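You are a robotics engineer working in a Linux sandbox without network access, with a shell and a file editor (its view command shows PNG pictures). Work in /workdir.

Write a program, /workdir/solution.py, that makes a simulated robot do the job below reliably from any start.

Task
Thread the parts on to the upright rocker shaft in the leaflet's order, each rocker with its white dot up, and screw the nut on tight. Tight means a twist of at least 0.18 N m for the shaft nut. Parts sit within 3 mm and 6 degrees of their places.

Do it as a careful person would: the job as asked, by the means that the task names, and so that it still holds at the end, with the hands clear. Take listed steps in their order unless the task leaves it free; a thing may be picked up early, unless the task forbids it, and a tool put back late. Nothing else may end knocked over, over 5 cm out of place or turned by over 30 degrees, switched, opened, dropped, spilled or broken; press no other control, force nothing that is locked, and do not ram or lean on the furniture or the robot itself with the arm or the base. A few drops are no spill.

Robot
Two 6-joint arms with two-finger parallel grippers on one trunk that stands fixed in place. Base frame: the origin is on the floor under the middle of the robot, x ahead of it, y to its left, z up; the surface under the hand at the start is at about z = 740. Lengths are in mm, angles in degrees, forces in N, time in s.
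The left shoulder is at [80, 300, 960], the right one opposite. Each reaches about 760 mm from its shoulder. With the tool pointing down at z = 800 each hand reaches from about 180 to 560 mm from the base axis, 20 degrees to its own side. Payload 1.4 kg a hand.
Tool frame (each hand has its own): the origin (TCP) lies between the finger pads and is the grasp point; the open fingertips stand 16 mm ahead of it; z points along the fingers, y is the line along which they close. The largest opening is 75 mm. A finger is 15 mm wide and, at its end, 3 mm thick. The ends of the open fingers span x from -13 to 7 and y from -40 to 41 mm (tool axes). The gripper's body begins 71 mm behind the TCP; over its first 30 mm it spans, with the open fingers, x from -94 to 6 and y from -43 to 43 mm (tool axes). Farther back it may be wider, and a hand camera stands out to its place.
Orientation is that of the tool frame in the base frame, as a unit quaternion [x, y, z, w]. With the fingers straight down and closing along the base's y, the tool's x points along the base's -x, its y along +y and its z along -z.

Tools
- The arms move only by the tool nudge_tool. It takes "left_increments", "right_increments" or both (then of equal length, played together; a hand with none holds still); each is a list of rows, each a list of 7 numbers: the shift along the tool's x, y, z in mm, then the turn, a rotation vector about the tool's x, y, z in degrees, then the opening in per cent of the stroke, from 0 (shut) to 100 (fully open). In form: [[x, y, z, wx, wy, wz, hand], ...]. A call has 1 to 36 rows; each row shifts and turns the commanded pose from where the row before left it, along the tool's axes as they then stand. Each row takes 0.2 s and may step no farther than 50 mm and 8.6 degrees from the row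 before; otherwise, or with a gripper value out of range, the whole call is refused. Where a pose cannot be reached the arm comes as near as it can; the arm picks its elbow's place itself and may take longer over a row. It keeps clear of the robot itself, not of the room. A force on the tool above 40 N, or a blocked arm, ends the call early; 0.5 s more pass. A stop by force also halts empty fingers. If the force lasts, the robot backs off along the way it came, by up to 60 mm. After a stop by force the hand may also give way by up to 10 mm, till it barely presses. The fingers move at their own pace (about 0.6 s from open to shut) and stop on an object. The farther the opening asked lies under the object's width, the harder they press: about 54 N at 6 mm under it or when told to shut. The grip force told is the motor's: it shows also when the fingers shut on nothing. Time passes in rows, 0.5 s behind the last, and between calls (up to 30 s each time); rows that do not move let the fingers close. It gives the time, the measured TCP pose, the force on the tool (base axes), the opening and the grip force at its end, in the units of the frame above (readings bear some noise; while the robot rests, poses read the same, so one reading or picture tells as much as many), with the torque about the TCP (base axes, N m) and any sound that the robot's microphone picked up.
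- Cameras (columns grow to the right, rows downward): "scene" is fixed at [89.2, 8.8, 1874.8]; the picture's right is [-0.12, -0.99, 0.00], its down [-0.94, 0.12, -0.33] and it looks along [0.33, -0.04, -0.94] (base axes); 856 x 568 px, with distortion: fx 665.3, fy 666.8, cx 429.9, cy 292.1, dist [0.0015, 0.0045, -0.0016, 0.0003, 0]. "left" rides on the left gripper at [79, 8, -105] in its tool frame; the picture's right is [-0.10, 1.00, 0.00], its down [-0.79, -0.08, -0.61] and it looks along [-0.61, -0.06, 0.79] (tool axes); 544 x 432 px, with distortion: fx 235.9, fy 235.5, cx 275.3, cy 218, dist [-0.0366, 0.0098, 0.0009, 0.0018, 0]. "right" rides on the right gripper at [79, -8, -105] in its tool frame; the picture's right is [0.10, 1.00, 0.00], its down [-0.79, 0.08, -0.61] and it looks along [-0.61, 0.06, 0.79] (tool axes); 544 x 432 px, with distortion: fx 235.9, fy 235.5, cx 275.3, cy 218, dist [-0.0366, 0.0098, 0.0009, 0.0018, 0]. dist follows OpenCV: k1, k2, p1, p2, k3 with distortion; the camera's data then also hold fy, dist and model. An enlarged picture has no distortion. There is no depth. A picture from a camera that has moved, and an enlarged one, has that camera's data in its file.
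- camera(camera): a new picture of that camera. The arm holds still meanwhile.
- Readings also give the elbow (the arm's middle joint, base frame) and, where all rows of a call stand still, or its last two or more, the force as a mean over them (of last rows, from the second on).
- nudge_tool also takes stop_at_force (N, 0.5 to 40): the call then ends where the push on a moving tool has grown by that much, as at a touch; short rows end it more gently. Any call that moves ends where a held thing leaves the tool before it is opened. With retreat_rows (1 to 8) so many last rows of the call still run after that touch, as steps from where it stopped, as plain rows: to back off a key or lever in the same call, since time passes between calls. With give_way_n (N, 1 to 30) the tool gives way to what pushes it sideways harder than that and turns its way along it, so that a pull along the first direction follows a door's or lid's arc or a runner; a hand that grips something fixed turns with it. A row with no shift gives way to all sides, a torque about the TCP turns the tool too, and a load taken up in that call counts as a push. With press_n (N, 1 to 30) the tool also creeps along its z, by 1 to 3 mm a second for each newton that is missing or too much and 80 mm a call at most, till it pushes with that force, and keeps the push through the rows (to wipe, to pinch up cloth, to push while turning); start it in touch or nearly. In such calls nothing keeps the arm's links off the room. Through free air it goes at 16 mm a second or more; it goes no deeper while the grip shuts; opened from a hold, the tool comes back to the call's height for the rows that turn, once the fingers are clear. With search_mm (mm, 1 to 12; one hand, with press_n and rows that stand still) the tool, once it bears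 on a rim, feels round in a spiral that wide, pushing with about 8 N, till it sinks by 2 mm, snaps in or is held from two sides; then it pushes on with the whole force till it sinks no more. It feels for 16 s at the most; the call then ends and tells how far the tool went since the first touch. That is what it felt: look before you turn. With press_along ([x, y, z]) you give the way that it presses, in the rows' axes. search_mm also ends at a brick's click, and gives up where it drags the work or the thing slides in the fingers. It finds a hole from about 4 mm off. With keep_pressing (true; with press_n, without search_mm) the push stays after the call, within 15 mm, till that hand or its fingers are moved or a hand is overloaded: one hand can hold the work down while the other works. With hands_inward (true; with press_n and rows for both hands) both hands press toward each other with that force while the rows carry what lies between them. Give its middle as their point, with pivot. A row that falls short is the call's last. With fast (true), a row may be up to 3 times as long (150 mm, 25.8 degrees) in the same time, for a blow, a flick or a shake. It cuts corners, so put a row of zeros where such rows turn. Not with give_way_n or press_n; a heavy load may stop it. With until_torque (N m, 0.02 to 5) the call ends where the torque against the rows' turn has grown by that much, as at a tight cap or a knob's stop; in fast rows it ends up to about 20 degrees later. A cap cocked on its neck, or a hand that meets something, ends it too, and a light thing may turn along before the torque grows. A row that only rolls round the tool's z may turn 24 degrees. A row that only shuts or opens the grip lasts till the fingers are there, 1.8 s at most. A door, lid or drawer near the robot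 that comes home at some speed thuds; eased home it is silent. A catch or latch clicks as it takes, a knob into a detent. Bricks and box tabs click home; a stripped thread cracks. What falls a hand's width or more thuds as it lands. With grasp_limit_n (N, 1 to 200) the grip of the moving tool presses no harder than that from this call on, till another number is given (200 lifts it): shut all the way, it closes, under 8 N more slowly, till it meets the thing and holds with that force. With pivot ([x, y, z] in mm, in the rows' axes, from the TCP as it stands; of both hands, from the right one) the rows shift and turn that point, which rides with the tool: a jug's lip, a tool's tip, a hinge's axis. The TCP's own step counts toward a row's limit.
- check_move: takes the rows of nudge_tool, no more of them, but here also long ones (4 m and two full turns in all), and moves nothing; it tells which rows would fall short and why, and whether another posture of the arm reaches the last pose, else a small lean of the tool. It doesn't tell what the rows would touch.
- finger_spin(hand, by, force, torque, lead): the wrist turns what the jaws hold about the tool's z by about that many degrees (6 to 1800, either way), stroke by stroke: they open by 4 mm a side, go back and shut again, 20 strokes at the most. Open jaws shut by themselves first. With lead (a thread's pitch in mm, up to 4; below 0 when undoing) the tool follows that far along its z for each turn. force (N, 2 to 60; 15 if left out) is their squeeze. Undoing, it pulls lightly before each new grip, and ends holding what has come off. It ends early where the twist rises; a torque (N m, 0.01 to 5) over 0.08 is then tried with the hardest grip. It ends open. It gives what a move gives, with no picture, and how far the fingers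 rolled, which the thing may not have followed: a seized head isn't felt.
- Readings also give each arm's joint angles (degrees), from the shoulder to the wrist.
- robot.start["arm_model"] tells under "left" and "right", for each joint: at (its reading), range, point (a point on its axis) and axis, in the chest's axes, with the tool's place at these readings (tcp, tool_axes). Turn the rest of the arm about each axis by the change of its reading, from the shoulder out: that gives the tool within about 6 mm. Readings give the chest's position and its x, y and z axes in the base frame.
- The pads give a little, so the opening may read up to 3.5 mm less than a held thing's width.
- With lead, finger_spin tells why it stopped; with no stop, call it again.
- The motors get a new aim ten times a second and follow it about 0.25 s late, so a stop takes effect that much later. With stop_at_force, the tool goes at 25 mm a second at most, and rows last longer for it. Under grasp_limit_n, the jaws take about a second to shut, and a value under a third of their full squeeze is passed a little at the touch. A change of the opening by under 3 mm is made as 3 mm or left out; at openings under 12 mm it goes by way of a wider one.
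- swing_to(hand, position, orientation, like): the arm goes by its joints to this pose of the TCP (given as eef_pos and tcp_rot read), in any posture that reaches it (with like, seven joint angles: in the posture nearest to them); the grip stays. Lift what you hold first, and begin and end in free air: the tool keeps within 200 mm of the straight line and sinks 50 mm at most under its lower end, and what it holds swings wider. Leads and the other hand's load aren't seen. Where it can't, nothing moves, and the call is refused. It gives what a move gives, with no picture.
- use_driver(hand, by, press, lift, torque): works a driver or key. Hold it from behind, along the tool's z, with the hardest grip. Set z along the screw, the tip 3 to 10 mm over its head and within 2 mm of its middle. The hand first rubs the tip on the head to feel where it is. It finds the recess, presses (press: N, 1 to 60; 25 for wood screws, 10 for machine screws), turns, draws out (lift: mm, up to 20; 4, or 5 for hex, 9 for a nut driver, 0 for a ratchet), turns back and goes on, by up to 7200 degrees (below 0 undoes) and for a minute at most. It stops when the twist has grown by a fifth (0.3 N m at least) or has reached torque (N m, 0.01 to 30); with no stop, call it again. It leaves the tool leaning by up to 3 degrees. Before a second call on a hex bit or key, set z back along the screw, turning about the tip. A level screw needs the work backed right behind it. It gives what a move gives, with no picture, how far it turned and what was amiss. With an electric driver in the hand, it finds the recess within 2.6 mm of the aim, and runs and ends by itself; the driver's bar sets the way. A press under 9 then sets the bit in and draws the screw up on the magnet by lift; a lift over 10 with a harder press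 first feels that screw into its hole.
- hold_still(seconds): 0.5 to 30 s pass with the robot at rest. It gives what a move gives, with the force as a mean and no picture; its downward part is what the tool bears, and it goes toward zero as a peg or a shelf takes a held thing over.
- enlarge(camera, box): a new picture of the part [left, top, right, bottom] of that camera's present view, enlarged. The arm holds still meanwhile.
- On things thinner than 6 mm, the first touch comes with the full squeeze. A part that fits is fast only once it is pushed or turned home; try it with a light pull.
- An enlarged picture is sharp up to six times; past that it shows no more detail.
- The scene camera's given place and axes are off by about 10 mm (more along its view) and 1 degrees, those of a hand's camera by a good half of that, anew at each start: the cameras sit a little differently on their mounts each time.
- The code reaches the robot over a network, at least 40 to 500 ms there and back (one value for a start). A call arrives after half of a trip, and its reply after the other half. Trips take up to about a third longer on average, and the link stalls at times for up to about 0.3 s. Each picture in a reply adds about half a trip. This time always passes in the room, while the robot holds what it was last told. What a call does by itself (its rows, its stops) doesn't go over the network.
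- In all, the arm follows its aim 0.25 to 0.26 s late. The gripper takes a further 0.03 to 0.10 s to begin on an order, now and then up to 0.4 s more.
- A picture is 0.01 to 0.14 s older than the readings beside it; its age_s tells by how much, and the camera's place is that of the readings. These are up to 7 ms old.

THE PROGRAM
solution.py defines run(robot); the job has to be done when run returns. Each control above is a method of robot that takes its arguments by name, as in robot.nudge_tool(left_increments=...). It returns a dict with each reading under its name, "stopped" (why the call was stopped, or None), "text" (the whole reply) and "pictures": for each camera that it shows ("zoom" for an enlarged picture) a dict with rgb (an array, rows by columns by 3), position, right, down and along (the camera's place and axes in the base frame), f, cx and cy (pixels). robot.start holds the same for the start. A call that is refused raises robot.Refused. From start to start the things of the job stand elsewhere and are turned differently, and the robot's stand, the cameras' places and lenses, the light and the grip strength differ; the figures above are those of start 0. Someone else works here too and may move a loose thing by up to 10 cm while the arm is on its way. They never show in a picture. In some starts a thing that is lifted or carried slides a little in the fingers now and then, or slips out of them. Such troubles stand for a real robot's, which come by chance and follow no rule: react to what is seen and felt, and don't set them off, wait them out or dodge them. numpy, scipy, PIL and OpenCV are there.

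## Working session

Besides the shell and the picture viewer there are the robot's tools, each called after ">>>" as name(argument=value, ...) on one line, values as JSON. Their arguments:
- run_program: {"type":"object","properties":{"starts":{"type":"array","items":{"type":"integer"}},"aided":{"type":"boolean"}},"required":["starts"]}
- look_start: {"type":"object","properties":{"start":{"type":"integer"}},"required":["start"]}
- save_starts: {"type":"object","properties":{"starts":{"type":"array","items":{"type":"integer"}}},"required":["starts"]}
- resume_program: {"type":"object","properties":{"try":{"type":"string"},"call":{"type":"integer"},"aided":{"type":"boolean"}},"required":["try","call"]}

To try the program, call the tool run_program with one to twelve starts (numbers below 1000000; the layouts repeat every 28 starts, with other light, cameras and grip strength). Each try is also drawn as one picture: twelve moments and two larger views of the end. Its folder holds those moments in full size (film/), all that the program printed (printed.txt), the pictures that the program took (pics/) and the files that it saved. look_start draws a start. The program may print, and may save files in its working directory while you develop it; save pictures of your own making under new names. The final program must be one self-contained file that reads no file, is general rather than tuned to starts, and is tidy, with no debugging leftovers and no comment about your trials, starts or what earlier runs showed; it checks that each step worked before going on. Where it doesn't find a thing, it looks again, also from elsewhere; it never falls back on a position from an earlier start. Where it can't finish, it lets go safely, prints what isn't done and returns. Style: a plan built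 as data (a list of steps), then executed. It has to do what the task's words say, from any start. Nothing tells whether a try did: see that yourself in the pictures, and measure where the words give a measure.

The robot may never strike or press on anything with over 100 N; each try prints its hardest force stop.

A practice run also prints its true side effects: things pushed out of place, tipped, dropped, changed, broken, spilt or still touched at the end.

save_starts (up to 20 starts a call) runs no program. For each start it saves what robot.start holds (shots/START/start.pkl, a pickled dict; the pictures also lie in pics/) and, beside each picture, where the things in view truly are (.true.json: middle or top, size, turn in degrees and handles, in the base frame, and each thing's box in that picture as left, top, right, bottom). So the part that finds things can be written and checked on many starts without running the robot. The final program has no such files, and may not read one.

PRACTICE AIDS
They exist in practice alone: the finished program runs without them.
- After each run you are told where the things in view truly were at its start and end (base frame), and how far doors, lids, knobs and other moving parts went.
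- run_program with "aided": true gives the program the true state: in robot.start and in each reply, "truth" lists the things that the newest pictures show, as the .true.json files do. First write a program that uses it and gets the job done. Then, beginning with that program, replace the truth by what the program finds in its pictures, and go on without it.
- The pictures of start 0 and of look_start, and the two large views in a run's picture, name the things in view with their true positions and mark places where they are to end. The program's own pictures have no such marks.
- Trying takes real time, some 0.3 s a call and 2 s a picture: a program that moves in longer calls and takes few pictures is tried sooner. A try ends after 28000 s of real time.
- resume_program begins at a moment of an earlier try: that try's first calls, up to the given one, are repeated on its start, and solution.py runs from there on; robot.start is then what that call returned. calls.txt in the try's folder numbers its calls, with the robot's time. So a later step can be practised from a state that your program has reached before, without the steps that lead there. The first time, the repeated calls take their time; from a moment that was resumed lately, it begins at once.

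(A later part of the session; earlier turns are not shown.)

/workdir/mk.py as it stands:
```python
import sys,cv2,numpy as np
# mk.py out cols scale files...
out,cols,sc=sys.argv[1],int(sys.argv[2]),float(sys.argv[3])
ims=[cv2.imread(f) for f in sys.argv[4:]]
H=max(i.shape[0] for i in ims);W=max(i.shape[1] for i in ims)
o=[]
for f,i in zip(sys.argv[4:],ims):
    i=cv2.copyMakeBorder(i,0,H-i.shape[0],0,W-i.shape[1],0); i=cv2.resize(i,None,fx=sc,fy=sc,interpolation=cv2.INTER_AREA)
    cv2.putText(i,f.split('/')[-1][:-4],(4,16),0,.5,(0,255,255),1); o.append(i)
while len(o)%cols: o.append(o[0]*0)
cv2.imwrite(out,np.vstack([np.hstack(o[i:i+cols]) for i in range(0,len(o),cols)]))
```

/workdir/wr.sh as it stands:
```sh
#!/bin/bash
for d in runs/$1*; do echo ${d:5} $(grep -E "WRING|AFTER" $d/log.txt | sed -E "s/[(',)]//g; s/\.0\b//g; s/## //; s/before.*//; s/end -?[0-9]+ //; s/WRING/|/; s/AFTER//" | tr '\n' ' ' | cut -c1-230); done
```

```bash
cd /workdir && cat src/a_geom.py src/d_reach.py src/e_room.py
```

```text
import functools
import itertools
from collections import namedtuple

import cv2
import numpy as np
from scipy import ndimage
from scipy.spatial import ConvexHull, cKDTree
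from scipy.spatial.transform import Rotation

UP = np.array([0.0, 0.0, 1.0])


# ---------------------------------------------------------------- poses

def turn(vector):
    """Rotation matrix of a rotation vector in degrees."""
    return cv2.Rodrigues(np.radians(np.asarray(vector, float)))[0]


def turn_vector(matrix):
    return Rotation.from_matrix(matrix[:3, :3]).as_rotvec(degrees=True)


def pose(place=(0, 0, 0), axes=np.eye(3)):
    result = np.eye(4)
    result[:3, :3], result[:3, 3] = axes, place
    return result


def level(place, yaw=0.0):
    return pose(place, turn([0, 0, yaw]))


def inverse(frame):
    return pose(-frame[:3, :3].T @ frame[:3, 3], frame[:3, :3].T)


def carry(frame, points):
    return np.asarray(points, float) @ frame[:3, :3].T + frame[:3, 3]


def moved(frame, shift=(0, 0, 0), spin=(0, 0, 0)):
    """The frame shifted, and turned about its own origin, both in the outer axes."""
    return pose(frame[:3, 3] + shift, turn(spin) @ frame[:3, :3])


def swung(frame, centre, spin):
    """The frame turned about a centre."""
    return pose(centre, turn(spin)) @ pose(-centre) @ frame


def difference(frame, origin):
    """The shift and turn that take the origin to the frame."""
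    return np.r_[frame[:3, 3] - origin[:3, 3], turn_vector(frame @ inverse(origin))]


def spread(*deviations):
    return np.diag(np.maximum(deviations, 1e-2) ** 2)


def turned_spread(yaw, *deviations):
    """A spread along level axes that are turned by this yaw."""
    axes = np.kron(np.eye(2), turn(UP * yaw))
    return axes @ spread(*deviations) @ axes.T


def yaw_of(frame):
    return np.degrees(np.arctan2(frame[1, 0], frame[0, 0]))


def wrap(angle):
    return (angle + 180.0) % 360.0 - 180.0


def unit(vectors):
    return vectors / (np.linalg.norm(vectors, axis=-1, keepdims=True) + 1e-12)


def norm(vectors):
    return np.linalg.norm(vectors, axis=-1)



# ---------------------------------------------------------------- reach

SIDES = {"left": 1, "right": -1}
UPPER_ARM, FOREARM, WRIST_DROP = 264.0, 252.3, 74.0
WRIST = np.array([-43.9, 0.0, -166.2])
PAD = np.array([1.2, 0.0, 12.0])
JOINT_LOW = np.array([-140, -80, 32, -82, 12, -112])
JOINT_HIGH = np.array([140, 110, 165, 82, 168, 112])


def foot_of(side):
    """Where an arm's first axis meets the height of the shoulders."""
    return np.array([60.0, 300.0 * side, 960.0])


def hand_pose(place, heading, lean):
    """Poses of a hand whose fingers point down and, by the lean, out along the heading."""
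    place = np.asarray(place, float)
    heading, lean, _ = np.broadcast_arrays(np.radians(heading), np.radians(lean), place[..., 0])
    ahead = np.stack([np.cos(heading), np.sin(heading), 0 * heading], -1)
    c, s = np.cos(lean)[..., None], np.sin(lean)[..., None]
    result = np.tile(np.eye(4), heading.shape + (1, 1))
    result[..., :3, 0], result[..., :3, 1] = -c * ahead - s * UP, np.cross(UP, ahead)
    result[..., :3, 2], result[..., :3, 3] = s * ahead - c * UP, place
    return result


def grip_pose(point, heading, lean):
    """Poses of a hand that has a point between the ends of its fingers."""
    poses = hand_pose(point, heading, lean)
    poses[..., :3, 3] -= poses[..., :3, :3] @ PAD
    return poses


def posture(side, poses):
    """For tool poses: the six joint angles, and a point on and the direction of each joint's axis."""
    x, z = poses[..., :3, 0], poses[..., :3, 2]
    foot = foot_of(side) + 0 * z
    wrist = poses[..., :3, 3] + poses[..., :3, :3] @ WRIST
    out = unit((wrist - foot) * [1, 1, 0])
    across = np.cross(UP, out)
    tilt_axis = unit(np.cross(z, across))
    knuckle, shoulder = wrist + WRIST_DROP * np.cross(tilt_axis, across), foot + 20 * out

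    def dot(a, b):
        return (a * b).sum(-1)

    def slope(vector):
        return np.arctan2(vector[..., 2], dot(vector, out))

    span = norm(knuckle - shoulder)
    upper, lower = (np.arccos(np.clip((a * a + span ** 2 - b * b) / (2 * a * span), -1, 1))
                    for a, b in ((UPPER_ARM, FOREARM), (FOREARM, UPPER_ARM)))
    rise, fall = slope(knuckle - shoulder) + upper, slope(knuckle - shoulder) - lower
    elbow = shoulder + UPPER_ARM * (np.cos(rise)[..., None] * out + np.sin(rise)[..., None] * UP)
    angles = np.degrees(np.stack([-side * np.arctan2(out[..., 1], out[..., 0]), -rise, rise - fall,
                                  fall - slope(tilt_axis), side * np.arcsin(dot(z, across)),
                                  side * np.arctan2(dot(x, np.cross(z, tilt_axis)), -dot(x, tilt_axis))], -1))
    return (angles + [0, 90, 13.75, 76.2, 90, 0], np.stack([foot, shoulder, elbow, knuckle, wrist, wrist], -2),
            np.stack([UP + 0 * z, across, across, across, tilt_axis, z], -2))


def freedom(angles):
    """Degrees left to the nearest end of a joint's working range."""
    return np.minimum(angles - JOINT_LOW, JOINT_HIGH - angles).min(-1)


# ---------------------------------------------------------------- keeping clear

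TABLE, LINK_RADIUS, WRIST_MOTOR = 740.0, 48.0, 60.0
FINGER_EDGE = np.array([[5.6, 25.7, -56], [5.2, 7.6, -11.7], [5.2, 2.6, 16], [4.5, 0.1, 15.5], [-5.7, 0, 15.6],
                        [-18.6, 0.1, 1.3], [-48.6, 2.1, -32.1]])


def box(low, high):
    return Block(list(itertools.product(*zip(low, high))), drawn=False)


@functools.lru_cache(None)
def fingers(opening):
    tip = [(5.2, 0, 16), (5.2, 2.6, 16), (-5.7, 0, 16), (-5.7, 2.6, 16)]
    waist = [(x, y, -11.7) for x in (5.2, -30.5) for y in (0, 7.6)]
    root = [(x, y, -58) for x in (5.6, -90) for y in (0, 25.7)]
    return [Block((np.array(corners) + [0, opening / 2, 0]) * [1, sign, 1], drawn=False)
            for sign in (1, -1) for corners in (tip + waist, waist + root)]


PALM = box((-94, -43, -101), (6, 43, -58))
CAMERA, LENS = box((6, -22, -120), (93, 22, -90)), np.array([79.0, 0.0, -105.0])
HAND_BODY = [PALM, CAMERA, box((-78, -34, -200), (-10, 34, -100))]
TRUNK = box((-300, -460, 0), (172, 460, 885))


def gap_to(block, points):
    return (points @ block.planes[:, :3].T + block.planes[:, 3]).max(-1)


def body_gap(side, poses):
    """For each pose of a hand its gap to the trunk, and that of its camera to its own shoulder and upper arm."""
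    corners = np.vstack([hull.corners for hull in (CAMERA, PALM, *fingers(48))])
    corners = np.einsum("nij,mj->nmi", poses[:, :3, :3], corners) + poses[:, None, :3, 3]
    shoulder, elbow = np.split(posture(side, poses)[1][:, 1:3], 2, 1)
    upper_arm = shoulder + np.linspace(0, 1, 9)[:, None] * (elbow - shoulder)
    lens = poses[:, :3, 3] + poses[:, :3, :3] @ LENS
    return np.minimum(gap_to(TRUNK, corners).min(1), norm(upper_arm - lens[:, None]).min(1) - 95)


def arm_hulls(side, frame):
    """Sets of corners whose convex hulls cover an arm that has its hand in this pose."""
    _, (foot, shoulder, elbow, knuckle, wrist, _), axes = posture(side, frame)
    crook = elbow + 60 * np.cross(unit(knuckle - elbow), axes[2])
    links = [(foot - 70 * UP, shoulder), (shoulder, elbow), (elbow, crook, knuckle),
             (knuckle, wrist + WRIST_MOTOR * axes[4], wrist)]
    ball = LINK_RADIUS * unit(np.array(list(itertools.product((-1, 0, 1), repeat=3))))
    return ([np.vstack([joint + ball for joint in link]) for link in links]
            + [carry(frame, hull.corners) for hull in HAND_BODY + fingers(75)])


class Room:
    """What the hands keep clear of: the bench top, balls (x, y, z, radius) and blocks."""

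    def __init__(self, balls, blocks, top):
        self.balls, self.blocks, self.top = np.vstack(balls), blocks, top
        self.tree = cKDTree(self.balls[:, :3])

    def inland(self, poses):
        """How far from the edge of the bench these poses are."""
        return self.top[cell_of(poses[..., :3, 3])]

    def gap(self, balls):
        return (norm(balls[:, None, :3] - self.balls[:, :3]) - balls[:, 3:] - self.balls[:, 3]).min()

    def clearance(self, side, poses, opening, load=()):
        """For each pose of the hand the least gap between the arm, with its load, and the room."""
        _, joints, axes = posture(side, poses)
        elbow, knuckle, wrist = np.split(joints[:, 2:5], 3, 1)
        motor = wrist + WRIST_MOTOR * axes[:, 4:5]
        forearm = elbow + np.linspace(0, 1, 7)[:, None] * (knuckle - elbow)
        links = np.concatenate([forearm, wrist, motor, (knuckle + motor) / 2], 1)
        distance, nearest = self.tree.query(links)
        gaps = [(distance - self.balls[nearest, 3]).min(1) - LINK_RADIUS]
        gaps += [gap_to(block, links).min(1) - LINK_RADIUS for block in self.blocks]
        middles = poses[:, :3, 3] - 75 * poses[:, :3, 2]
        pairs = cKDTree(middles).sparse_distance_matrix(self.tree, 165, output_type="ndarray")
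        which, balls = pairs["i"], self.balls[pairs["j"]]
        local = np.einsum("ni,nij->nj", balls[:, :3] - poses[which, :3, 3], poses[which, :3, :3])
        for hulls, allowance in ((fingers(round(opening)), 14), (HAND_BODY + list(load), 0)):
            for hull in hulls:
                corners = np.einsum("nij,mj->nmi", poses[:, :3, :3], hull.corners) + poses[:, None, :3, 3]
                gaps += [gap_to(block, corners).min(1) for block in self.blocks]
                gaps.append(corners[..., 2].min(1) - TABLE + allowance)
                np.minimum.at(gaps[0], which, gap_to(hull, local) - balls[:, 3])
        return np.min(gaps, 0)


def to_polar(side, frame):
    """A pose as distance, bearing and height from the arm's foot, and heading, lean and roll from that bearing."""
    x, y, z = frame[:3, 3] - foot_of(side)
    bearing = np.degrees(np.arctan2(y, x))
    heading, pitch, roll = Rotation.from_matrix(frame[:3, :3] * [-1, 1, -1]).as_euler("ZYX", degrees=True)
    return np.array([np.hypot(x, y), bearing, z, wrap(heading - bearing), -pitch, roll])


def from_polar(side, values):
    distance, bearing, z, heading, lean, roll = np.atleast_2d(values).T
    result = np.tile(np.eye(4), (len(z), 1, 1))
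    result[:, :3, 3] = foot_of(side) + np.c_[distance * np.cos(np.radians(bearing)),
                                             distance * np.sin(np.radians(bearing)), z]
    axes = Rotation.from_euler("ZYX", np.c_[heading + bearing, -lean, roll], degrees=True).as_matrix()
    result[:, :3, :3] = axes * [-1, 1, -1]
    return result


def sweep(stops, pitch):
    """Polar stops along a way through these, so close that no part of the hand goes much over pitch mm."""
    values = [np.array(stops[:1])]
    for a, b in zip(stops, stops[1:]):
        length = norm((b - a) * [1, np.radians(max(a[0], b[0])), 1, 3.5, 3.5, 3.5])
        values.append(np.linspace(a, b, int(length / pitch) + 2)[1:])
    return np.vstack(values)


def find_way(ends, free, rng):
    """Polar stops from one end to the other along which all is free, or None. Ways grow from both until they meet."""

    def extend(ways, aim):
        way = ways[norm(([way[-1] for way in ways] - aim) * [1, 7, 1, 2, 2, 2]).argmin()]
        stops = sweep([way[-1], aim], 10.0)
        clear = np.r_[free(stops), False].argmin()
        if clear > 3 or clear == len(stops):
            ways.append(way + [aim if clear == len(stops) else stops[clear * 2 // 3]])
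        return clear == len(stops)

    outward, homeward = [[ends[0]]], [[ends[1]]]
    for ours, theirs in [(outward, homeward), (homeward, outward)] * 100:
        if extend(theirs, ours[-1][-1]):
            return outward[-1] + homeward[-1][-2::-1]
        scatter = rng.normal([-0.4, 0, 0.8, 0, 0, 0], 1, (30, 6)) * [90, 14, 80, 25, 12, 0]
        aims = theirs[rng.integers(len(theirs))][-1] + scatter * rng.uniform(0.3, 1.2)
        extend(theirs, aims[free(aims).argmax()])
    return None


def shortened(way, free, rng):
    for _ in range(30 if len(way) > 2 else 0):
        first, last = np.sort(rng.choice(len(way) - 1, 2, replace=False))
        link = [way[leg] + share * (way[leg + 1] - way[leg]) for leg, share in zip((first, last), rng.random(2))]
        if last - first > 1 and free(sweep([way[first], way[last]], 10.0)).all():
            way = way[:first + 1] + way[last:]
        elif free(sweep(link, 10.0)).all():
            way = way[:first + 1] + link + way[last + 1:]
    return way
```

```bash
cd /workdir && cat src/f_arm.py
```

```text
# ---------------------------------------------------------------- arms

class Trouble(Exception):
    """A step did not go as it should."""


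class Wire:
    """An open line of edges."""

    frame = np.eye(4)

    def __init__(self, corners):
        self.corners = corners

    def edges(self, eye, pitch):
        return [line_points(a, b, pitch) for a, b in zip(self.corners, self.corners[1:])]

    def holds(self, points):
        return np.zeros(points.shape[:-1], bool)


def error_rates(side, poses):
    """How the hand's true pose depends on errors of the joints, the arm's stand and the tool, and on sag."""
    _, points, axes = posture(side, poses)
    tcp, tool = poses[..., None, :3, 3], np.swapaxes(poses[..., :3, :3], -1, -2)
    stand = np.eye(3) + 0 * tool

    def turns(about, through):
        return np.concatenate([np.radians(np.cross(about, tcp - through)), about], -1)

    def shifts(along):
        return np.concatenate([along, 0 * along], -1)

    levers = ((points[..., 4:5, :] - points[..., 1:4, :]) * np.cross(axes[..., 1:4, :], UP)).sum(-1) / 300
    sag = turns(axes, points)[..., 1:4, :] * (levers - [0.9, 0.6, 0.1])[..., None]
    return np.swapaxes(np.concatenate([turns(axes, points), sag, shifts(tool), turns(tool, tcp), shifts(stand),
                                       turns(stand[..., :2, :], points[..., :1, :])], -2), -1, -2)


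ERROR_DOUBT = spread(1.5, 1.5, 1.5, 2.5, 2, 2, 0.6, 0.6, 1.5, 3, 2, 3, 0.6, 0.6, 0.6, 16, 14, 5, 0.8, 0.8)
LOCAL_DOUBT = spread(1.0, 1.0, 0.8, 0.2, 0.2, 0.2)


def friction(side, reading):
    """Degrees by which each joint trails its aim; at the shoulder that grows with the reach."""
    reach = norm((carry(reading, WRIST) - foot_of(side))[:2])
    return np.array([0.22, 0.0018 * reach, 0.38, 0.33, 0.35, 0.25])


def folded(bearing):
    return np.array([230, bearing, 50, 0, 20, 0])


def best_parking(side, shot):
    """The polar pose at an arm's own side in which it hides the least of the work from the scene camera."""
    rng = np.random.default_rng(0)
    work = np.vstack([rng.normal((440, -10, TABLE), (100, 150, 0), (300, 3)),
                      rng.normal((440, 0, TABLE + TIP / 2), (50, 70, 60), (300, 3))])

    def merit(stop):
        picture, hulls = Picture(dict(shot, dist=None)), arm_hulls(side, from_polar(side, stop)[0])
        for corners in hulls:
            picture.hide(corners)
        close = norm(np.vstack(hulls) - picture.frame[:3, 3]).min() < 150
        return picture.shows(picture.project(work)).mean() - close - (stop[0] + 4 * abs(stop[1])) / 20000

    return max((folded(bearing * side) + [out, 0, -out / 7, 0, 0, 0]
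                for bearing in (80, 105, 130) for out in (0, 110, 220)), key=merit)


class Arm:
    """One arm with its camera. It learns from its pictures how far its readings are off, and moves in true poses."""

    def __init__(self, robot, name):
        self.robot, self.name, self.side = robot, name, SIDES[name]
        self.error, self.doubt = np.zeros(len(ERROR_DOUBT)), ERROR_DOUBT.copy()
        self.rng = np.random.default_rng(0)
        self.adrift = True        # the robot's own aim is not known exactly
        self.ways = np.zeros(6)   # the way each joint went last
        self.take(robot.start)
        self.aim, self.grip = self.reading.copy(), 100.0
        self.load = None          # the part in the hand, with its pose in the tool's frame
        self.lens = robot.start["pictures"][name]
        self.told_mount = inverse(self.reading) @ camera_pose(self.lens)
        self.mount, self.mount_quality = self.told_mount, 0.2
        self.parking = best_parking(self.side, robot.start["pictures"]["scene"])

    def take(self, reply):
        self.reading = pose(reply[self.name + "_eef_pos"],
                            Rotation.from_quat(reply[self.name + "_tcp_rot"]).as_matrix())
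        self.opening, self.torque = reply[self.name + "_opening"], reply[self.name + "_torque"]
        self.hitch = reply["stopped"] or next((why for key, why in reply.items() if "out of reach" in key), None)
        self.adrift |= bool(self.hitch)

    def offset(self, poses, readings, sign):
        twist = sign * error_rates(self.side, readings) @ self.error
        result = poses.copy()
        result[..., :3, 3] += twist[..., :3]
        result[..., :3, :3] = Rotation.from_rotvec(twist[..., 3:], degrees=True).as_matrix() @ poses[..., :3, :3]
        return result

    @property
    def pose(self):
        return self.offset(self.reading, self.reading, 1)

    @property
    def load_pose(self):
        return self.pose @ self.load.frame

    @property
    def is_parked(self):
        return norm(self.miss(from_polar(self.side, self.parking)[0])[:3]) < 60

    def readings_for(self, poses):
        return self.offset(poses, self.offset(poses, poses, -1), -1)

    def freedom(self, poses):
        """For each pose the degrees left to the end of a joint, or the millimetres left to the robot's own body."""
        readings = self.readings_for(poses)
        spare = body_gap(self.side, readings)
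        readings[:, 2, 3] += 5
        return np.minimum(freedom(posture(self.side, readings)[0]), spare)

    # -- moving

    def send(self, rows, **options):
        for first in range(0, len(rows), 36):
            self.take(self.robot.nudge_tool(**{self.name + "_increments": rows[first:first + 36]}, **options))
            if self.hitch:
                break
        if self.adrift:
            self.aim = self.reading.copy()
        return not self.hitch

    def rows_to(self, aim, step):
        change = difference(aim, self.aim)
        count = int(max(norm(change[:3]) / step, norm(change[3:]) / min(step / 2, 8.5))) + 1
        rows = []
        for _ in range(count):
            back = self.aim[:3, :3].T
            rows.append([*(back @ change[:3] / count).tolist(), *(back @ change[3:] / count).tolist(), self.grip])
            self.aim = moved(self.aim, change[:3] / count, change[3:] / count)
        return rows

    def rest(self, count=1):
        return [[0.0] * 6 + [self.grip]] * count

    def leading(self, reading):
        """The aim that brings the hand to a reading against the friction of the joints."""
        signs = np.array([-self.side, 1, 1, 1, self.side, -self.side])
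        lead = error_rates(self.side, reading)[:, :6] @ (signs * self.ways * friction(self.side, reading))
        return moved(reading, lead[:3], lead[3:])

    def follow(self, poses, step=40.0, free=True, **options):
        """Goes through true poses; False after a stop. A free move also shows where the robot's own aim lies."""
        readings = self.readings_for(np.array(poses))
        rows = []
        for reading, way in zip(readings, np.diff(posture(self.side, np.array([self.reading, *readings]))[0], axis=0)):
            self.ways = np.clip(self.ways + way / 0.12, -1, 1)
            rows += self.rows_to(self.leading(reading), step)
        if not self.send(rows + self.rest(), **options):
            return False
        if free:
            lag = difference(self.leading(self.reading), self.aim) * (1.0 if self.adrift else 0.3)
            self.aim, self.adrift = moved(self.aim, lag[:3], lag[3:]), False
        return True

    def move(self, poses, step=40.0, free=True):
        if not self.follow(poses, step, free):
            raise Trouble(f"the {self.name} hand was stopped: {self.hitch}")
        if free and norm(self.miss(poses[-1])[:3]) > 25:
            raise Trouble(f"the {self.name} hand is off its way")

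    def glide(self, stops):
        """Goes through polar stops that are known to be in free air."""
        self.move(from_polar(self.side, sweep(np.array([to_polar(self.side, self.pose), *stops]), 28.0))[1:])

    def wring(self, poses, limit):
        """Turns the load clockwise through these poses, or up to a twist; gives the twist at the end."""
        if self.follow(poses, 17.0, free=False, until_torque=limit):
            return self.torque[2]
        if "torque" not in self.hitch:
            raise Trouble(f"the {self.name} hand was stopped: {self.hitch}")
        return limit

    def miss(self, target):
        return difference(target, self.pose)

    def settle(self, target, within=(1.5, 1.5, 1.5)):
        """Tries until the hand is about so near the target along x, y and z."""
        for _ in range(5):
            if norm(self.miss(target)[:3] / within) < 1:
                return
            self.move([target], 10.0)
        if norm(self.miss(target)[:3] / within) > 4:
            raise Trouble(f"the {self.name} hand does not get to its place")

    def open_to(self, width, **options):
        self.grip = float(np.clip(width / 0.75, 0, 100))
        self.send(self.rest(), **options)

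    def route(self, target, room, gap):
        """Poses along a way to the target that leaves about this gap, or None. A load stays over the bench."""
        load = [Block(self.load.corners, drawn=False)] if self.load else []
        ends = np.array([to_polar(self.side, self.pose), to_polar(self.side, target)])
        opening = max(self.opening, 0.75 * self.grip)
        end_poses = from_polar(self.side, ends)
        end_gaps, end_freedom = room.clearance(self.side, end_poses, opening, load), self.freedom(end_poses)
        least_inland = min(room.inland(end_poses).min() - 15, 60) if load else 0

        def free(stops):
            poses = from_polar(self.side, stops)
            growth = 0.008 * gap * norm(poses[:, None, :3, 3] - end_poses[:, :3, 3])
            able = self.freedom(poses) >= np.minimum((end_freedom - 3 + growth / 3).min(1), gap / 3)
            able &= room.inland(poses) >= least_inland
            if able.any():
                needed = np.minimum((end_gaps - 2 + growth[able]).min(1), gap)
                able[able] = room.clearance(self.side, poses[able], opening, load) >= needed
            return able

        way = find_way(ends, free, self.rng)
        return None if way is None else from_polar(self.side, sweep(shortened(way, free, self.rng), 6.0 + gap))

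    def travel(self, target, room):
        for gap in (22, 14, 8, 4):
            way = self.route(target, room, gap)
            if way is not None:
                return self.move(way[1:])
        raise Trouble(f"there is no free way for the {self.name} hand")

    # -- looking

    def picture(self, points, margin=12.0):
        """An enlarged picture of the surroundings of some points."""
        whole = Picture(dict(self.lens, dist=None), self.pose @ self.mount)
        shot = zoom(self.robot, self.name, whole, points, margin, 4.0)
        self.reading = camera_pose(shot) @ inverse(self.told_mount)
        return Picture(shot, self.pose @ self.mount)

    def hand_solids(self):
        return placed(fingers(round(self.opening)) + [PALM], self.pose)

    def without_hand(self, picture):
        for hull, frame in self.hand_solids():
            picture.hide(carry(frame, hull.corners))
        return picture

    def overview(self):
        shot = self.robot.camera(camera=self.name)["pictures"][self.name]
        return self.without_hand(Picture(shot, self.pose @ self.mount))

    def view(self, corners, doubt):
        """A picture, with the hand left out, of where a thing with these corners may be."""
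        doubt = doubt + self.doubt_at(np.mean(corners, 0))
        return self.without_hand(self.picture(corners, 8 + 2 * np.sqrt(np.trace(doubt[:3, :3]))))

    def find(self, picture, solids, expected, doubt, least, screens=(), tries=24):
        """Fits a thing near where it is expected, and learns from that; gives its pose, or None."""
        doubt = doubt + self.doubt_at(expected[:3, 3])
        fit = locate(picture, solids, expected, doubt, screens, tries)
        if fit.quality < least:
            return None
        if surprise(fit.frame, expected, doubt) > 40:
            return fit.frame
        seen = self.learn(fit, expected, doubt)
        picture.frame = self.pose @ self.mount
        return seen

    def calibrate_camera(self):
        """Finds from the outline of the open fingers where the camera sits on the hand."""
        shot = self.robot.enlarge(camera=self.name, box=[160, 150, 390, 330])["pictures"]["zoom"]
        picture = Picture(shot, self.told_mount)
        edges = placed([Wire((FINGER_EDGE + [0, self.opening / 2, 0]) * [1, sign, 1]) for sign in (1, -1)], np.eye(4))
        (_, start), = search(picture, edges, [pose(self.told_mount[:3, 2] * d) for d in range(-30, 31, 2)], 20)
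        fit = refine([picture], edges, start, spread(9, 6, 9, 0.4, 0.4, 0.4), prior=np.eye(4))
        if fit.quality > self.mount_quality:
            self.mount, self.mount_quality = inverse(fit.frame) @ self.told_mount, fit.quality

    def rates_at(self, place):
        """How a thing at this place seems to move as the errors change."""
        rates = -error_rates(self.side, self.reading)
        rates[:3] += np.radians(np.cross(rates[3:].T, place - self.pose[:3, 3])).T
        return rates

    def doubt_at(self, place):
        rates = self.rates_at(place)
        return rates @ self.doubt @ rates.T + LOCAL_DOUBT

    def learn(self, fit, expected, doubt):
        """Corrects the errors from where a thing was seen; gives its pose as it seems after that."""
        in_hand = inverse(self.pose) @ fit.frame
        gain = self.doubt @ self.rates_at(expected[:3, 3]).T @ np.linalg.inv(doubt)
        self.error = self.error + gain @ difference(fit.frame, expected)
        self.doubt = self.doubt - gain @ (doubt - fit.doubt) @ gain.T
        return self.pose @ in_hand


def zoom(robot, camera, whole, points, margin, most):
    pixels = whole.project(points)
    half = (np.ptp(pixels, axis=0) / 2 + margin * whole.scale(np.mean(points, 0))) / whole.size
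    half = np.clip(half.max(), 0.5 / most, 0.5) * whole.size
    middle = np.clip((pixels.min(0) + pixels.max(0)) / 2, half, whole.size - half)
    corners = np.r_[middle - half, middle + half].round().astype(int).tolist()
    return robot.enlarge(camera=camera, box=corners)["pictures"]["zoom"]
```

```bash
cd /workdir && grep -E "PRINT|STEP|choice" runs/067_start393/log.txt | head -80; cat lg.sh; ./wr.sh 067
```

```text
## STEP 0 clear the scene camera's view at call 0
## STEP 1 find the shaft at call 2
## STEP 2 calibrate the arms at call 20
## STEP 3 find the parts at call 42
## STEP 4 make room round the shaft at call 68
## STEP 5 thread on a blue inlet rocker at call 116
## choice take blue inlet rocker [333. -89.] 132 right (172, 25, 8) m11.1 (9.3, 66.3, 82.1, 60.0, 0.0) cpu0.5
## STEP 6 set the blue inlet rocker in its place at call 148
## STEP 7 thread on a pedestal at call 148
## choice take pedestal [ 639. -506.] -58 right (82, 50, 8) m10.9 (15.0, -7.5, -7.5, 60.0, 0.0) cpu0.3
## PRINT thread on a pedestal: the right hand is off its way
## PRINT withdraw: the right hand is off its way
## choice take pedestal [ 408. -333.] -149 right (98, 45, 8) m10.0 (15.0, 8.5, 8.5, 60.0, 0.0) cpu0.3
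## PRINT thread on a pedestal: the right hand was stopped: stopped in row 4 (right hand): the held thing left the tool; the commanded pose is now the measured one
## choice take pedestal [ 639. -506.] -58 right (82, 50, 8) m5.3 (15.0, -7.5, -7.5, 60.0, 0.0) cpu0.2
## PRINT thread on a pedestal: the right hand is off its way
## PRINT withdraw: the right hand is off its way
## choice lay pedestal [619.  17.] 156 right (-90, 45, 0) m4.0 (array([308., -32.]), 180) cpu3.4
## choice take pedestal [308. -30.] -179 left (98, 45, 8) m15.4 (12.3, -7.4, 8.5, 60.0, 0.0) cpu0.3
## STEP 8 set the pedestal in its place at call 288
## STEP 9 thread on a red exhaust rocker at call 288
## choice take red exhaust rocker [ 512. -155.] -14 left (-8, 50, 8) m5.1 (14.3, -77.9, -97.1, 60.0, 0.0) cpu0.4
## STEP 10 set the red exhaust rocker in its place at call 326
## STEP 11 thread on a spring at call 326
## choice take spring [ 417. -134.] -12 right (30, 30, 0) m19.5 (15.0, -10.4, -10.4, 60.0, 0.0) cpu0.1
## STEP 12 set the spring in its place at call 353
## STEP 13 thread on a blue inlet rocker at call 353
## choice lay blue inlet rocker [532. 134.] 99 left (204, 15, 24) m3.0 (array([334., -74.]), 120) cpu3.6
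## choice take blue inlet rocker [332. -74.] 119 right (188, 25, 8) m14.6 (13.5, 56.2, 99.6, 60.0, 0.0) cpu0.4
## STEP 14 set the blue inlet rocker in its place at call 411
## STEP 15 thread on a pedestal at call 411
## choice take pedestal [ 639. -506.] -58 right (82, 50, 8) m10.9 (15.0, -6.1, -6.1, 60.0, 0.0) cpu0.2
## PRINT thread on a pedestal: the right hand is off its way
## PRINT withdraw: the right hand is off its way
## choice take pedestal [ 639. -506.] -58 right (82, 50, 8) m5.3 (15.0, -6.1, -6.1, 60.0, 0.0) cpu0.2
## PRINT thread on a pedestal: the right hand is off its way
## PRINT withdraw: the right hand is off its way
## PRINT withdraw: the right hand is off its way
## choice lay pedestal [ 639. -506.] -58 right (66, 40, 24) m3.2 (array([ 598., -220.]), -60) cpu3.8
## PRINT thread on a pedestal: the right hand was stopped: stopped in row 24 (right hand): the force on the tool passed its limit at 42 N (the readings are from after the stop); the commanded pose is now the measured one
## choice lay pedestal [636. 177.] 149 left (-114, 45, 24) m2.9 (array([334., -74.]), 30) cpu3.6
## choice take pedestal [335. -73.] 30 right (90, 30, 0) m17.5 (15.0, 1.9, 1.9, 60.0, 0.0) cpu0.2
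## STEP 16 set the pedestal in its place at call 531
## STEP 17 thread on a red exhaust rocker at call 531
## choice lay red exhaust rocker [ 388. -229.] 0 right (0, 30, 0) m4.9 (array([ 346., -128.]), -30) cpu3.1
## choice take red exhaust rocker [ 347. -129.] -30 left (0, 40, 0) m17.9 (14.4, -71.6, -87.7, 60.0, 0.0) cpu0.3
## STEP 18 set the red exhaust rocker in its place at call 585
## STEP 19 thread on a spring at call 585
## choice roll spring [368. 157.] 0 left (0, -18, 0) m4.5 (15.0, 0.0, 0.0, 0.0, 0.0) cpu0.0
## PRINT thread on a spring: the spring is not where it lay
## choice roll spring [368. 157.] 0 left (0, -18, 0) m2.2 (15.0, 0.0, 0.0, 0.0, 0.0) cpu3.7
## PRINT thread on a spring: the spring is not where it lay
## choice take spring [367. 163.] 9 right (45, 30, 0) m19.5 (15.0, -10.4, -10.4, 60.0, 0.0) cpu0.1
## STEP 20 set the spring in its place at call 654
## STEP 21 thread on a blue inlet rocker at call 654
## choice lay blue inlet rocker [471.  87.] 90 left (180, 25, 0) m4.4 (array([ 348., -132.]), 150) cpu4.0
## choice take blue inlet rocker [ 347. -133.] 149 right (180, 30, 0) m18.2 (14.3, 73.5, 93.0, 60.0, 0.0) cpu0.4
## STEP 22 set the blue inlet rocker in its place at call 743
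## STEP 23 thread on a pedestal at call 743
## choice take pedestal [ 639. -506.] -58 right (82, 45, 8) m2.4 (15.0, -4.6, -4.6, 45.0, 0.0) cpu4.1
## PRINT thread on a pedestal: the pedestal is not where it lay
## choice push pedestal [ 408. -338.] -157 right (90, 30, 0) m0.6 [45.  5. 17.] cpu4.4
## choice take pedestal [ 376. -358.] 173 right (98, 35, 8) m16.6 (15.0, 11.4, 11.4, 35.0, 0.0) cpu0.3
## STEP 24 set the pedestal in its place at call 799
## STEP 25 thread on a red exhaust rocker at call 799
## choice lay red exhaust rocker [589. -76.] 84 right (-8, 30, 8) m4.5 (array([ 356., -152.]), -30) cpu3.5
## choice take red exhaust rocker [ 355. -152.] -30 left (0, 40, 0) m17.9 (14.4, -70.6, -86.3, 40.0, 0.0) cpu0.4
## STEP 26 set the red exhaust rocker in its place at call 847
## STEP 27 thread on a collar at call 847
## choice take collar [358. 115.] 4 right (45, 30, 0) m19.5 (15.0, -10.4, -10.4, 30.0, 0.0) cpu0.1
## STEP 28 set the collar in its place at call 871
## STEP 29 start the nut on its thread at call 871
## choice take nut [350.  20.] 2 right (45, 30, 0) m17.1 (13.3, 49.6, -0.4, 30.0, 0.0) cpu0.1
## STEP 30 screw the nut on tight at call 892
## PRINT cpu 1147
#!/bin/bash
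# compact log: lg.sh RUN from to   (call numbers)
python3 - "$@" <<'PY'
import sys,re,glob
d=glob.glob(f'/workdir/runs/{sys.argv[1]}*')[0]; a,b=(int(x) for x in sys.argv[2:4]); only=len(sys.argv)>4; n=0; out=[]
for l in open(d+'/log.txt'):
    l=l.rstrip(); m=re.match(r'(\d+) ',l)
    if m: n=int(m[1])
    if not a<=n<=b: continue
    if m and (' enlarge ' in l or ' camera ' in l): continue
    l=re.sub(r'\[\s+','[',re.sub(r'\s+',' ',l)).replace(' heard=None','').replace(' stop=None','').replace(' {}','').replace("'grasp_limit_n': ",'N').replace('array','')
    l=re.sub(r' pos\[[^]]*\]','',l).replace(', ',' ').replace('. ',' ').replace('.]',']')
    if l.startswith(' >'):
        if not only: out[-1]+=l
    elif not(only and m and 'stop=' not in l and 'heard' not in l): out.append(l[:200] if not only else f'{n} '+l[:170])
print('\n'.join(out))
PY
067_start197 | 16 0.15 0.15 gf 50.8 [exh -88 sha -9] | 13 0.4 0.4 gf 51.1 [exh -91 sha -40]
067_start205 | 15 0.15 0.15 gf 57.9 [exh -88 sha 77] | 13 0.4 0.4 gf 57.2 [exh -91 sha 42]
067_start236 | 16 0.15 0.15 gf 60.1 [exh -88 sha -116] | 13 0.4 0.4 gf 59.9 [exh -91 sha -152]
067_start386 | 16 0.15 0.15 gf 59.8 [exh -88 sha -53] | 13 0.4 0.4 gf 59.7 [exh -90 sha -79]
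067_start388 | 16 0.15 0.15 gf 56.2 [exh -89 sha -4] | 13 0.4 0.4 gf 56 [exh -95 sha -60]
067_start393 | 15 0.15 0.15 gf 51.2 [exh -89 sha -21] | 13 0.4 0.4 gf 51.3 [exh -95 sha -72]
```

```bash
cd /workdir && ls runs/067_start393 | head -20; ls runs/067_start393/film; ./lg.sh 067_start393 148 156; grep -E "lump" runs/067_start393/log.txt | head -40
```

```text
calls.txt
d001_find_plate.jpg
d002_straightened.jpg
d003_straightened.jpg
d004_straightened.jpg
d005_propped_up.jpg
d006_propped_up.jpg
d007_propped_up.jpg
d008_propped_up.jpg
d009_propped_up.jpg
d010_propped_up.jpg
d011_propped_up.jpg
d012_propped_up.jpg
d013_propped_up.jpg
d014_propped_up.jpg
d015_propped_up.jpg
d016_propped_up.jpg
d017_propped_up.jpg
d018_propped_up.jpg
d019_propped_up.jpg
00_0s.png
01_343s.png
02_803s.png
03_1203s.png
04_1442s.png
05_1708s.png
06_1883s.png
07_2177s.png
08_2244s.png
09_2366s.png
10_2469s.png
11_2784s.png
# best d077 find_on_shaft q0.86 [457.6 -25.7 770.3] yaw -89.1 tilt 0.8
## stack blue inlet rocker [0.4 1.1] truth [('inl' 777.0 -88.0 0)]
## STEP 6 set the blue inlet rocker in its place at call 148
## STEP 7 thread on a pedestal at call 148
## choice take pedestal [639 -506] -58 right (82 50 8) m10.9 (15.0 -7.5 -7.5 60.0 0.0) cpu0.3
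150 t510.4 right rows1 g64 {N200} o47.8 gf0.1 F[0.7 -1.2 -1.9] T[-0.04 -0.01 -0.02]
151 t516.9 right rows29 g64 o47.8 gf0.0 F[-16.0 -7.9 12.7] T[0.0 0.68 -0.37] > come_down miss [80.9 42 3.4 -2.4 -16.3 11.8] free 17
## PRINT thread on a pedestal: the right hand is off its way
152 t517.8 right rows1 g77 o57.7 gf0.1 F[-12.6 -8.6 13.0] T[-0.16 0.98 -0.47]
153 t523.9 right rows27 g77 o57.7 gf0.0 F[0.1 -2.3 1.1] T[-0.05 -0.01 0.04] > park miss [-12.8 18.5 41.3 1 5.4 -3 ] free 21
## PRINT withdraw: the right hand is off its way
# fit d078 propped_up q0.66 d [-1.2 -4.6 -4.8 0.2 -0.2 -0.6]
# fit d079 propped_up q0.36 d [-2.1 -2.9 -10.7 -14.2 4.5 9 ]
# fit d080 propped_up q0.24 d [-0.1 -0.4 0 1.5 -1.6 -6.4]
# fit d081 propped_up q0.30 d [-8.7 2.1 1.6 -12.4 -0.9 4.2]
## lump [650 200] ('pedestal' ([636 177]) 149 0)
# fit d082 propped_up q0.23 d [0.9 -2.3 0.7 12.3 -4.1 -1.4]
# fit d083 propped_up q0.20 d [3.6 -3.6 -3.6 -1.8 -9.5 -2.9]
# fit d084 propped_up q0.24 d [-2.8 -2.6 -4.6 -11.7 13.4 -0.2]
## lump [394 -320] ('pedestal' ([408 -333]) -149 0)
## lump [694. 154.] ('pedestal', array([700., 128.]), -166, 0)
## lump [630.  42.] ('pedestal', array([619.,  17.]), 156, 0)
## lump [ 394. -320.] ('pedestal', array([ 408., -333.]), -149, 0)
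## lump [ 512. -154.] ('red exhaust rocker', array([ 512., -155.]), -14, 0)
## lump [ 386. -228.] ('red exhaust rocker', array([ 388., -229.]), 0, 0)
## lump [330. -82.] ('blue inlet rocker', array([333., -89.]), 132, 0)
## lump [532. 140.] ('blue inlet rocker', array([532., 134.]), 99, 0)
## lump [350.  22.] ('nut', array([350.,  19.]), 2, 0)
## lump [590. -70.] ('red exhaust rocker', array([589., -76.]), 84, 0)
## lump [ 416. -122.] ('spring', array([ 417., -134.]), -8, 0)
## lump [358. 112.] ('spring FALLEN14', array([368., 158.]), 0, 0)
## lump [366. 180.] ('spring', array([367., 163.]), 12, 0)
## lump [ 586. -400.] None
## lump [ 396. -396.] None
## lump [358. 112.] ('spring FALLEN14', array([368., 157.]), 0, 0)
## lump [ 456. -334.] None
## lump [470.  80.] ('blue inlet rocker', array([468.,  85.]), 90, 0)
## lump [356. 114.] ('collar', array([358., 111.]), -2, 0)
## lump [ 734. -344.] ('pedestal FALLEN13', array([ 757., -365.]), 52, 0)
## lump [ 634. -306.] None
## lump [ 562. -306.] None
## lump [ 676. -304.] ('pedestal', array([ 680., -274.]), 94, 0)
## lump [ 576. -382.] ('pedestal', array([ 639., -506.]), -58, 0)
## lump [ 720. -332.] None
## lump [ 576. -382.] None
## lump [ 656. -306.] None
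## lump [ 592. -462.] None
## lump [ 454. -312.] None
## lump [ 352. -312.] None
## lump [ 336. -312.] None
## lump [ 398. -396.] None
## lump [ 730. -322.] ('pedestal FALLEN13', array([ 787., -336.]), 0, 0)
## lump [ 584. -402.] None
## lump [ 492. -404.] None
## lump [ 474. -332.] None
## lump [ 734. -332.] None
## lump [ 456. -334.] None
## lump [694. 186.] ('pedestal', array([702., 164.]), -158, 0)
## lump [ 484. -402.] None
## lump [670. 206.] ('pedestal', array([670., 178.]), 177, 0)
```

```bash
cd /workdir && cat src/g_chart.py src/i_bench.py
```

```text
# ---------------------------------------------------------------- the bench from above

CELL = 2.0
CELLS = np.stack(np.broadcast_arrays(*np.mgrid[60:960:CELL, -900:560:CELL], TABLE + 8), -1)


def cell_of(points):
    cells = np.round((np.asarray(points)[..., :2] - CELLS[0, 0, :2]) / CELL).astype(int)
    return tuple(np.moveaxis(np.clip(cells, 0, np.array(CELLS.shape[:2]) - 1), -1, 0))


def tones(rgb):
    """Redness, yellowness and brightness, on scales where wood varies by less than one."""
    red, green, blue = np.moveaxis(np.log(rgb.astype(np.float32) + 10), -1, 0)
    return np.stack([(red - green) / 0.095, (green - blue) / 0.13, (red + green + blue) / 1.5], -1)


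def largest(mask):
    labels, _ = ndimage.label(mask)
    return labels == np.bincount(labels[mask], minlength=2).argmax()


def depth(mask):
    return ndimage.distance_transform_edt(mask) * CELL


def filled(cells):
    """A mask of the convex hull of some cells."""
    hull = cv2.convexHull(np.stack(cells[::-1], -1).astype(np.int32))
    return cv2.fillConvexPoly(np.zeros(CELLS.shape[:2], np.uint8), hull, 1) > 0


def thinned(points, gap):
    kept = []
    while len(points):
        kept.append(points[0])
        points = points[norm(points - points[0]) > gap]
    return np.array(kept).reshape(-1, 3)


class Chart:
    """Where a picture shows bare wood, and where something lies on it."""

    def __init__(self, picture):
        pixels = picture.project(CELLS)
        self.seen = picture.shows(pixels)
        colour = tones(sample(cv2.GaussianBlur(picture.rgb, (0, 0), 0.5), pixels))
        middle = self.seen & (norm((CELLS[..., :2] - [450, -150]) / [200, 350]) < 1)
        warm = colour[middle & (colour[..., 1] > np.percentile(colour[middle][:, 1], 50))]
        wood = largest(self.seen & (norm((colour - np.median(warm, 0)) * [1, 1, 0.7]) < 1.3))
        for _ in range(3):
            weight = cv2.GaussianBlur(wood.astype(np.float32), (0, 0), 10)
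            usual = cv2.GaussianBlur(colour * wood[..., None], (0, 0), 10) / (weight[..., None] + 1e-6)
            wood = self.seen & (weight > 0.02) & (norm(colour - usual) < 1)
            wood &= largest(ndimage.binary_dilation(wood, iterations=5))
        labels, _ = ndimage.label(ndimage.binary_opening(wood, iterations=2))
        self.wood = (labels > 0) & (np.bincount(labels.ravel())[labels] * CELL ** 2 > 450)
        self.top = depth(filled(np.nonzero(self.wood)))     # how far each cell is from the edge
        self.known = np.zeros_like(self.wood)
        self.eye = picture.frame[:3, 3]

    def under(self, points):
        """The cells that these points hide."""
        sight = points - self.eye
        return cell_of(self.eye + sight * (CELLS[0, 0, 2] - self.eye[2]) / np.minimum(sight[..., 2:], -1))

    def account_for(self, corners):
        """Leaves what lies behind the convex hull of these corners out of the lumps and walls."""
        self.known |= filled(self.under(corners))

    def lumps(self, least, most):
        """(place, half width) of the things on the wood whose half width lies in this range; lines don't count."""
        girths = cv2.GaussianBlur(depth(~(self.wood | self.known)), (0, 0), 1)
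        peaks = (girths == ndimage.maximum_filter(girths, 11)) & self.seen & (girths >= least) & (girths <= most)
        found = []
        for place, girth in sorted(zip(CELLS[peaks] - 8 * UP, girths[peaks]), key=lambda lump: -lump[1]):
            ring = girths[cell_of(place + ring_points(16 + girth, 0, (16 + girth) * np.pi / 18.1)[0])]
            if np.minimum(ring[:18], ring[18:]).max() < girth - 1.8 and all(norm(place - p) > 15 for p, _ in found):
                found.append((place, girth))
        return found

    def walls(self):
        """Places along the borders of the large things that stand on the bench."""
        inward = depth(depth(~(self.wood | self.known)) < 24)
        return thinned(CELLS[(self.top > 25) & (inward > 13) & (inward < 16)], 20) - 8 * UP

    def clearings(self):
        """Places with bare wood all round, the widest first."""
        width = depth(self.wood)
        wide = width > 46
        return thinned(CELLS[wide][np.argsort(-width[wide])], 55) - 8 * UP


# ---------------------------------------------------------------- the bench

FIXTURE = placed(plate() + shaft(), np.eye(4))
BASE, END = placed(plate(), np.eye(4)), placed(shaft(SHOULDER - 2), pose(-TIP * UP))
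SLAB = box((-50, -40, 0), (50, 40, 19)).corners
ROD = box((-12, -12, 0), (12, 12, TIP)).corners
CUPBOARD = box((-1200, 40, -TABLE), (-390, 900, 1200)).corners     # in the plate's frame
LEAD = 0.36     # degrees: a good half of what the nut, as it gets tight, drags each part round on the one below


def columns(places, radius, height):
    """Balls that fill upright columns on these places."""
    return np.array([[x, y, TABLE + z, radius] for x, y, _ in places
                     for z in np.arange(radius, height, 1.5 * radius)]).reshape(-1, 4)


def straightened(picture, frame):
    """A pose of the fixture, set right by where its plate and the end of its shaft show, each by itself."""
    for _ in range(3):
        base = refine([picture], BASE, frame, spread(2, 2, 0, 0, 0, 1), placed(shaft(), frame)).frame
        end = locate(picture, END, base @ pose(TIP * UP), spread(2, 2, 0, 0, 0, 0), tries=1, pitch=0.5).frame
        frame = moved(base, spin=np.degrees(np.cross(base[:3, 2], unit(end[:3, 3] - base[:3, 3]))))
    return frame


class Bench:
    """What is known of the plate with its stack, of the loose parts, and of what else is in the way."""

    def __init__(self, robot, arms):
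        self.robot, self.arms, self.correction = robot, arms, np.eye(4)
        self.plate = self.whole = self.top = None
        self.newest = None     # a part that is on the shaft but not yet known to sit in its place
        self.stack, self.parts, self.strangers, self.walls, self.clearings = [], [], [], [], []

    @property
    def seat(self):
        """How high over the bench the next part comes to sit."""
        return SEAT + sum(part.kind.height for part in self.stack)

    @property
    def lead(self):
        """How far the next part is set out of line with the plate, against the drag of the nut."""
        return LEAD * (len(self.stack) + 1)

    @property
    def seat_yaw(self):
        return yaw_of(self.plate) + self.lead

    @property
    def threaded(self):
        return self.stack + [self.newest] * (self.newest is not None)

    @property
    def finished(self):
        """The parts as they will sit on the shaft."""
        seats = np.cumsum([SEAT] + [kind.height for kind in ORDER])
        return [Part(kind, self.on_shaft(seat)) for kind, seat in zip(ORDER, seats)]

    def loose(self, kind):
        """The loose parts of this kind, whichever way up they lie."""
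        return [part for part in self.parts if part.kind.name == kind.name]

    def on_shaft(self, height):
        return moved(self.plate, height * UP)

    def away(self, frame):
        """How far a thing is from the shaft."""
        return norm(frame[:2, 3] - self.plate[:2, 3])

    def overview(self):
        shot = self.robot.camera(camera="scene")["pictures"]["scene"]
        self.whole = Picture(shot, self.correction @ camera_pose(shot))
        for arm in self.arms:
            for corners in arm_hulls(arm.side, arm.pose):
                self.whole.hide(corners)
        return self.whole

    def picture(self, points, margin):
        shot = zoom(self.robot, "scene", self.whole, points, margin, 6.0)
        return Picture(shot, self.correction @ camera_pose(shot))

    def find_plate(self, charts):
        """Finds the plate among the lumps on some charts, and from its upright shaft how the scene camera is tilted."""
        for sizes, chart in itertools.product(((24, 55), (7, 24)), charts):
            for place, _ in sorted(chart.lumps(*sizes), key=lambda lump: norm(lump[0][:2])):
                picture = self.picture([place, place + TIP * UP], 70)
                guesses = [level(place, yaw) for yaw in range(0, 180, 10)]
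                rough = best_fit(picture, FIXTURE, guesses, 45, spread(25, 25, 12, 1, 1, 20), pitch=2.0).frame
                fit = locate(picture, FIXTURE, level(rough[:3, 3], yaw_of(rough)), spread(3, 3, 12, 1, 1, 2), (), 40)
                if fit.quality > 0.56:
                    seen = straightened(picture, fit.frame)
                    upright = turn_vector(level(UP, yaw_of(seen)) @ inverse(seen))
                    found = on_table(swung(seen, picture.frame[:3, 3], upright), picture)
                    self.correction = found @ inverse(seen) @ self.correction
                    self.plate = moved(found, spin=UP * 180 * (found[:2, 1] @ found[:2, 3] < 0))
                    return True
        return False

    def chart(self, picture):
        chart = Chart(picture)
        for corners in [carry(self.plate, SLAB), carry(self.plate, ROD)] + [part.corners for part in self.threaded]:
            chart.account_for(corners)
        return chart

    def survey(self, afresh=False):
        """Brings the list of loose things up to date from the scene camera, or makes it anew for all that it shows."""
        chart = self.chart(self.overview())
        if afresh:
            covered = chart.known | ~chart.seen
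            self.parts = [part for part in self.parts if covered[chart.under(part.balls[:, :3])].any()]
            self.strangers = []
        self.parts = [part for part in self.parts if chart.wood[chart.under(part.balls[:, :3])].mean() < 0.3]
        self.strangers = [place for place in self.strangers if not chart.wood[cell_of(place)]]
        self.note_lumps(chart, self.picture)
        self.walls, self.top = chart.walls(), chart.top
        self.clearings = [place for place in chart.clearings() if 120 < norm(place - self.plate[:3, 3]) < 290]

    def note_lumps(self, chart, closer):
        """Looks closely at each lump that is new, and then at what is left over, since parts may touch."""
        for part in self.parts:
            chart.account_for(part.corners)
        picture, count = None, len(self.parts)
        for place, _ in chart.lumps(7, 32):
            known = [*self.strangers, *(ball[:3] for part in self.parts for ball in part.balls)]
            if norm(place - self.plate[:3, 3]) > 520 or any(norm(place[:2] - other[:2]) < 14 for other in known):
                continue
            if picture is None or not picture.shows(picture.project(place + ring_points(50, 0, 30)[0])).all():
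                picture = closer([place], 55)
            part = identify(picture, place, placed(shaft(), self.plate))
            if part is None:
                self.strangers.append(place)
            elif all(norm(part.frame[:3, 3] - other.frame[:3, 3]) > 15 for other in self.parts):
                self.parts.append(part)
        if len(self.parts) > count:
            self.note_lumps(chart, closer)

    def find_on_shaft(self, kind):
        """The part of this kind that the scene camera shows on the shaft over the stack, or None."""
        self.overview()
        picture = self.picture([self.on_shaft(height)[:3, 3] for height in (self.seat, TIP)], 42)
        yaws = range(0, 360, 10) if kind.sides else [0]
        for heights in ([self.seat], np.arange(self.seat + 8, TIP, 10)):
            guesses = [moved(self.on_shaft(height), spin=yaw * UP) for height in heights for yaw in yaws]
            fit = best_fit(picture, kind.solids, guesses, 3, spread(1, 1, 3, 1, 1, 20), placed(shaft(), self.plate))
            sight, aside = fit.frame[:3, 3] - picture.frame[:3, 3], (self.plate - fit.frame)[:2, 3]
            frame = moved(fit.frame, sight * (aside @ sight[:2]) / (sight[:2] @ sight[:2]))
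            height = frame[2, 3] - TABLE
            if fit.quality > (0.47 if kind.sides else 0.57) and self.away(frame) < 2 and height > self.seat - 5:
                return Part(kind, level(self.on_shaft(height)[:3, 3], yaw_of(frame)))
        return None

    def room(self, things=None, with_shaft=True):
        """What is in the way: the fixed things and these parts, or all the parts as they are."""
        slab = carry(self.plate, list(itertools.product(range(-40, 41, 16), range(-30, 31, 15), [7])))
        balls = [np.c_[slab, np.full(len(slab), 11)], columns(self.strangers, 16, 60), columns(self.walls, 10, 140)]
        balls += [part.balls for part in (self.parts + self.threaded if things is None else things)]
        balls += [columns([self.plate[:3, 3]], 8, TIP)] * with_shaft
        return Room(balls, [Block(carry(self.plate, CUPBOARD), drawn=False)], self.top)

    def room_without(self, part):
        return self.room([other for other in self.parts if other is not part] + self.threaded)

    def room_off_shaft(self):
        return self.room(self.parts, with_shaft=False)
```

```bash
cd /workdir && ls runs/067_start393 | grep -v "^d[0-9]" | head -50; python3 mk.py view/a.png 3 0.6 runs/067_start393/film/00_0s.png runs/067_start393/film/02_803s.png runs/067_start393/film/11_2784s.png $(ls runs/067_start393/pics/*right*.png | head -3); ls runs/067_start393/pics | grep -v zoom | grep png | head -30
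```

```text
calls.txt
film
film.png
log.txt
pics
printed.txt
rec.pkl
solution.py
state_00_0.z
state_01_2.z
state_02_20.z
state_03_42.z
state_04_68.z
state_05_116.z
state_06_148.z
state_07_148.z
state_08_288.z
state_09_288.z
state_10_326.z
state_11_326.z
state_12_353.z
state_13_353.z
state_14_411.z
state_15_411.z
state_16_531.z
state_17_531.z
state_18_585.z
state_19_585.z
state_20_654.z
state_21_654.z
state_22_743.z
state_23_743.z
state_24_799.z
state_25_799.z
state_26_847.z
state_27_847.z
state_28_871.z
state_29_871.z
state_30_892.z
000_left.png
000_right.png
000_scene.png
005_scene.png
007_scene.png
066_left.png
071_left.png
077_left.png
085_right.png
090_right.png
092_right.png
095_scene.png
1044_scene.png
114_scene.png
131_scene.png
147_scene.png
149_scene.png
181_scene.png
183_scene.png
188_scene.png
206_scene.png
208_scene.png
225_scene.png
240_scene.png
242_scene.png
247_scene.png
264_scene.png
266_scene.png
289_scene.png
327_scene.png
```

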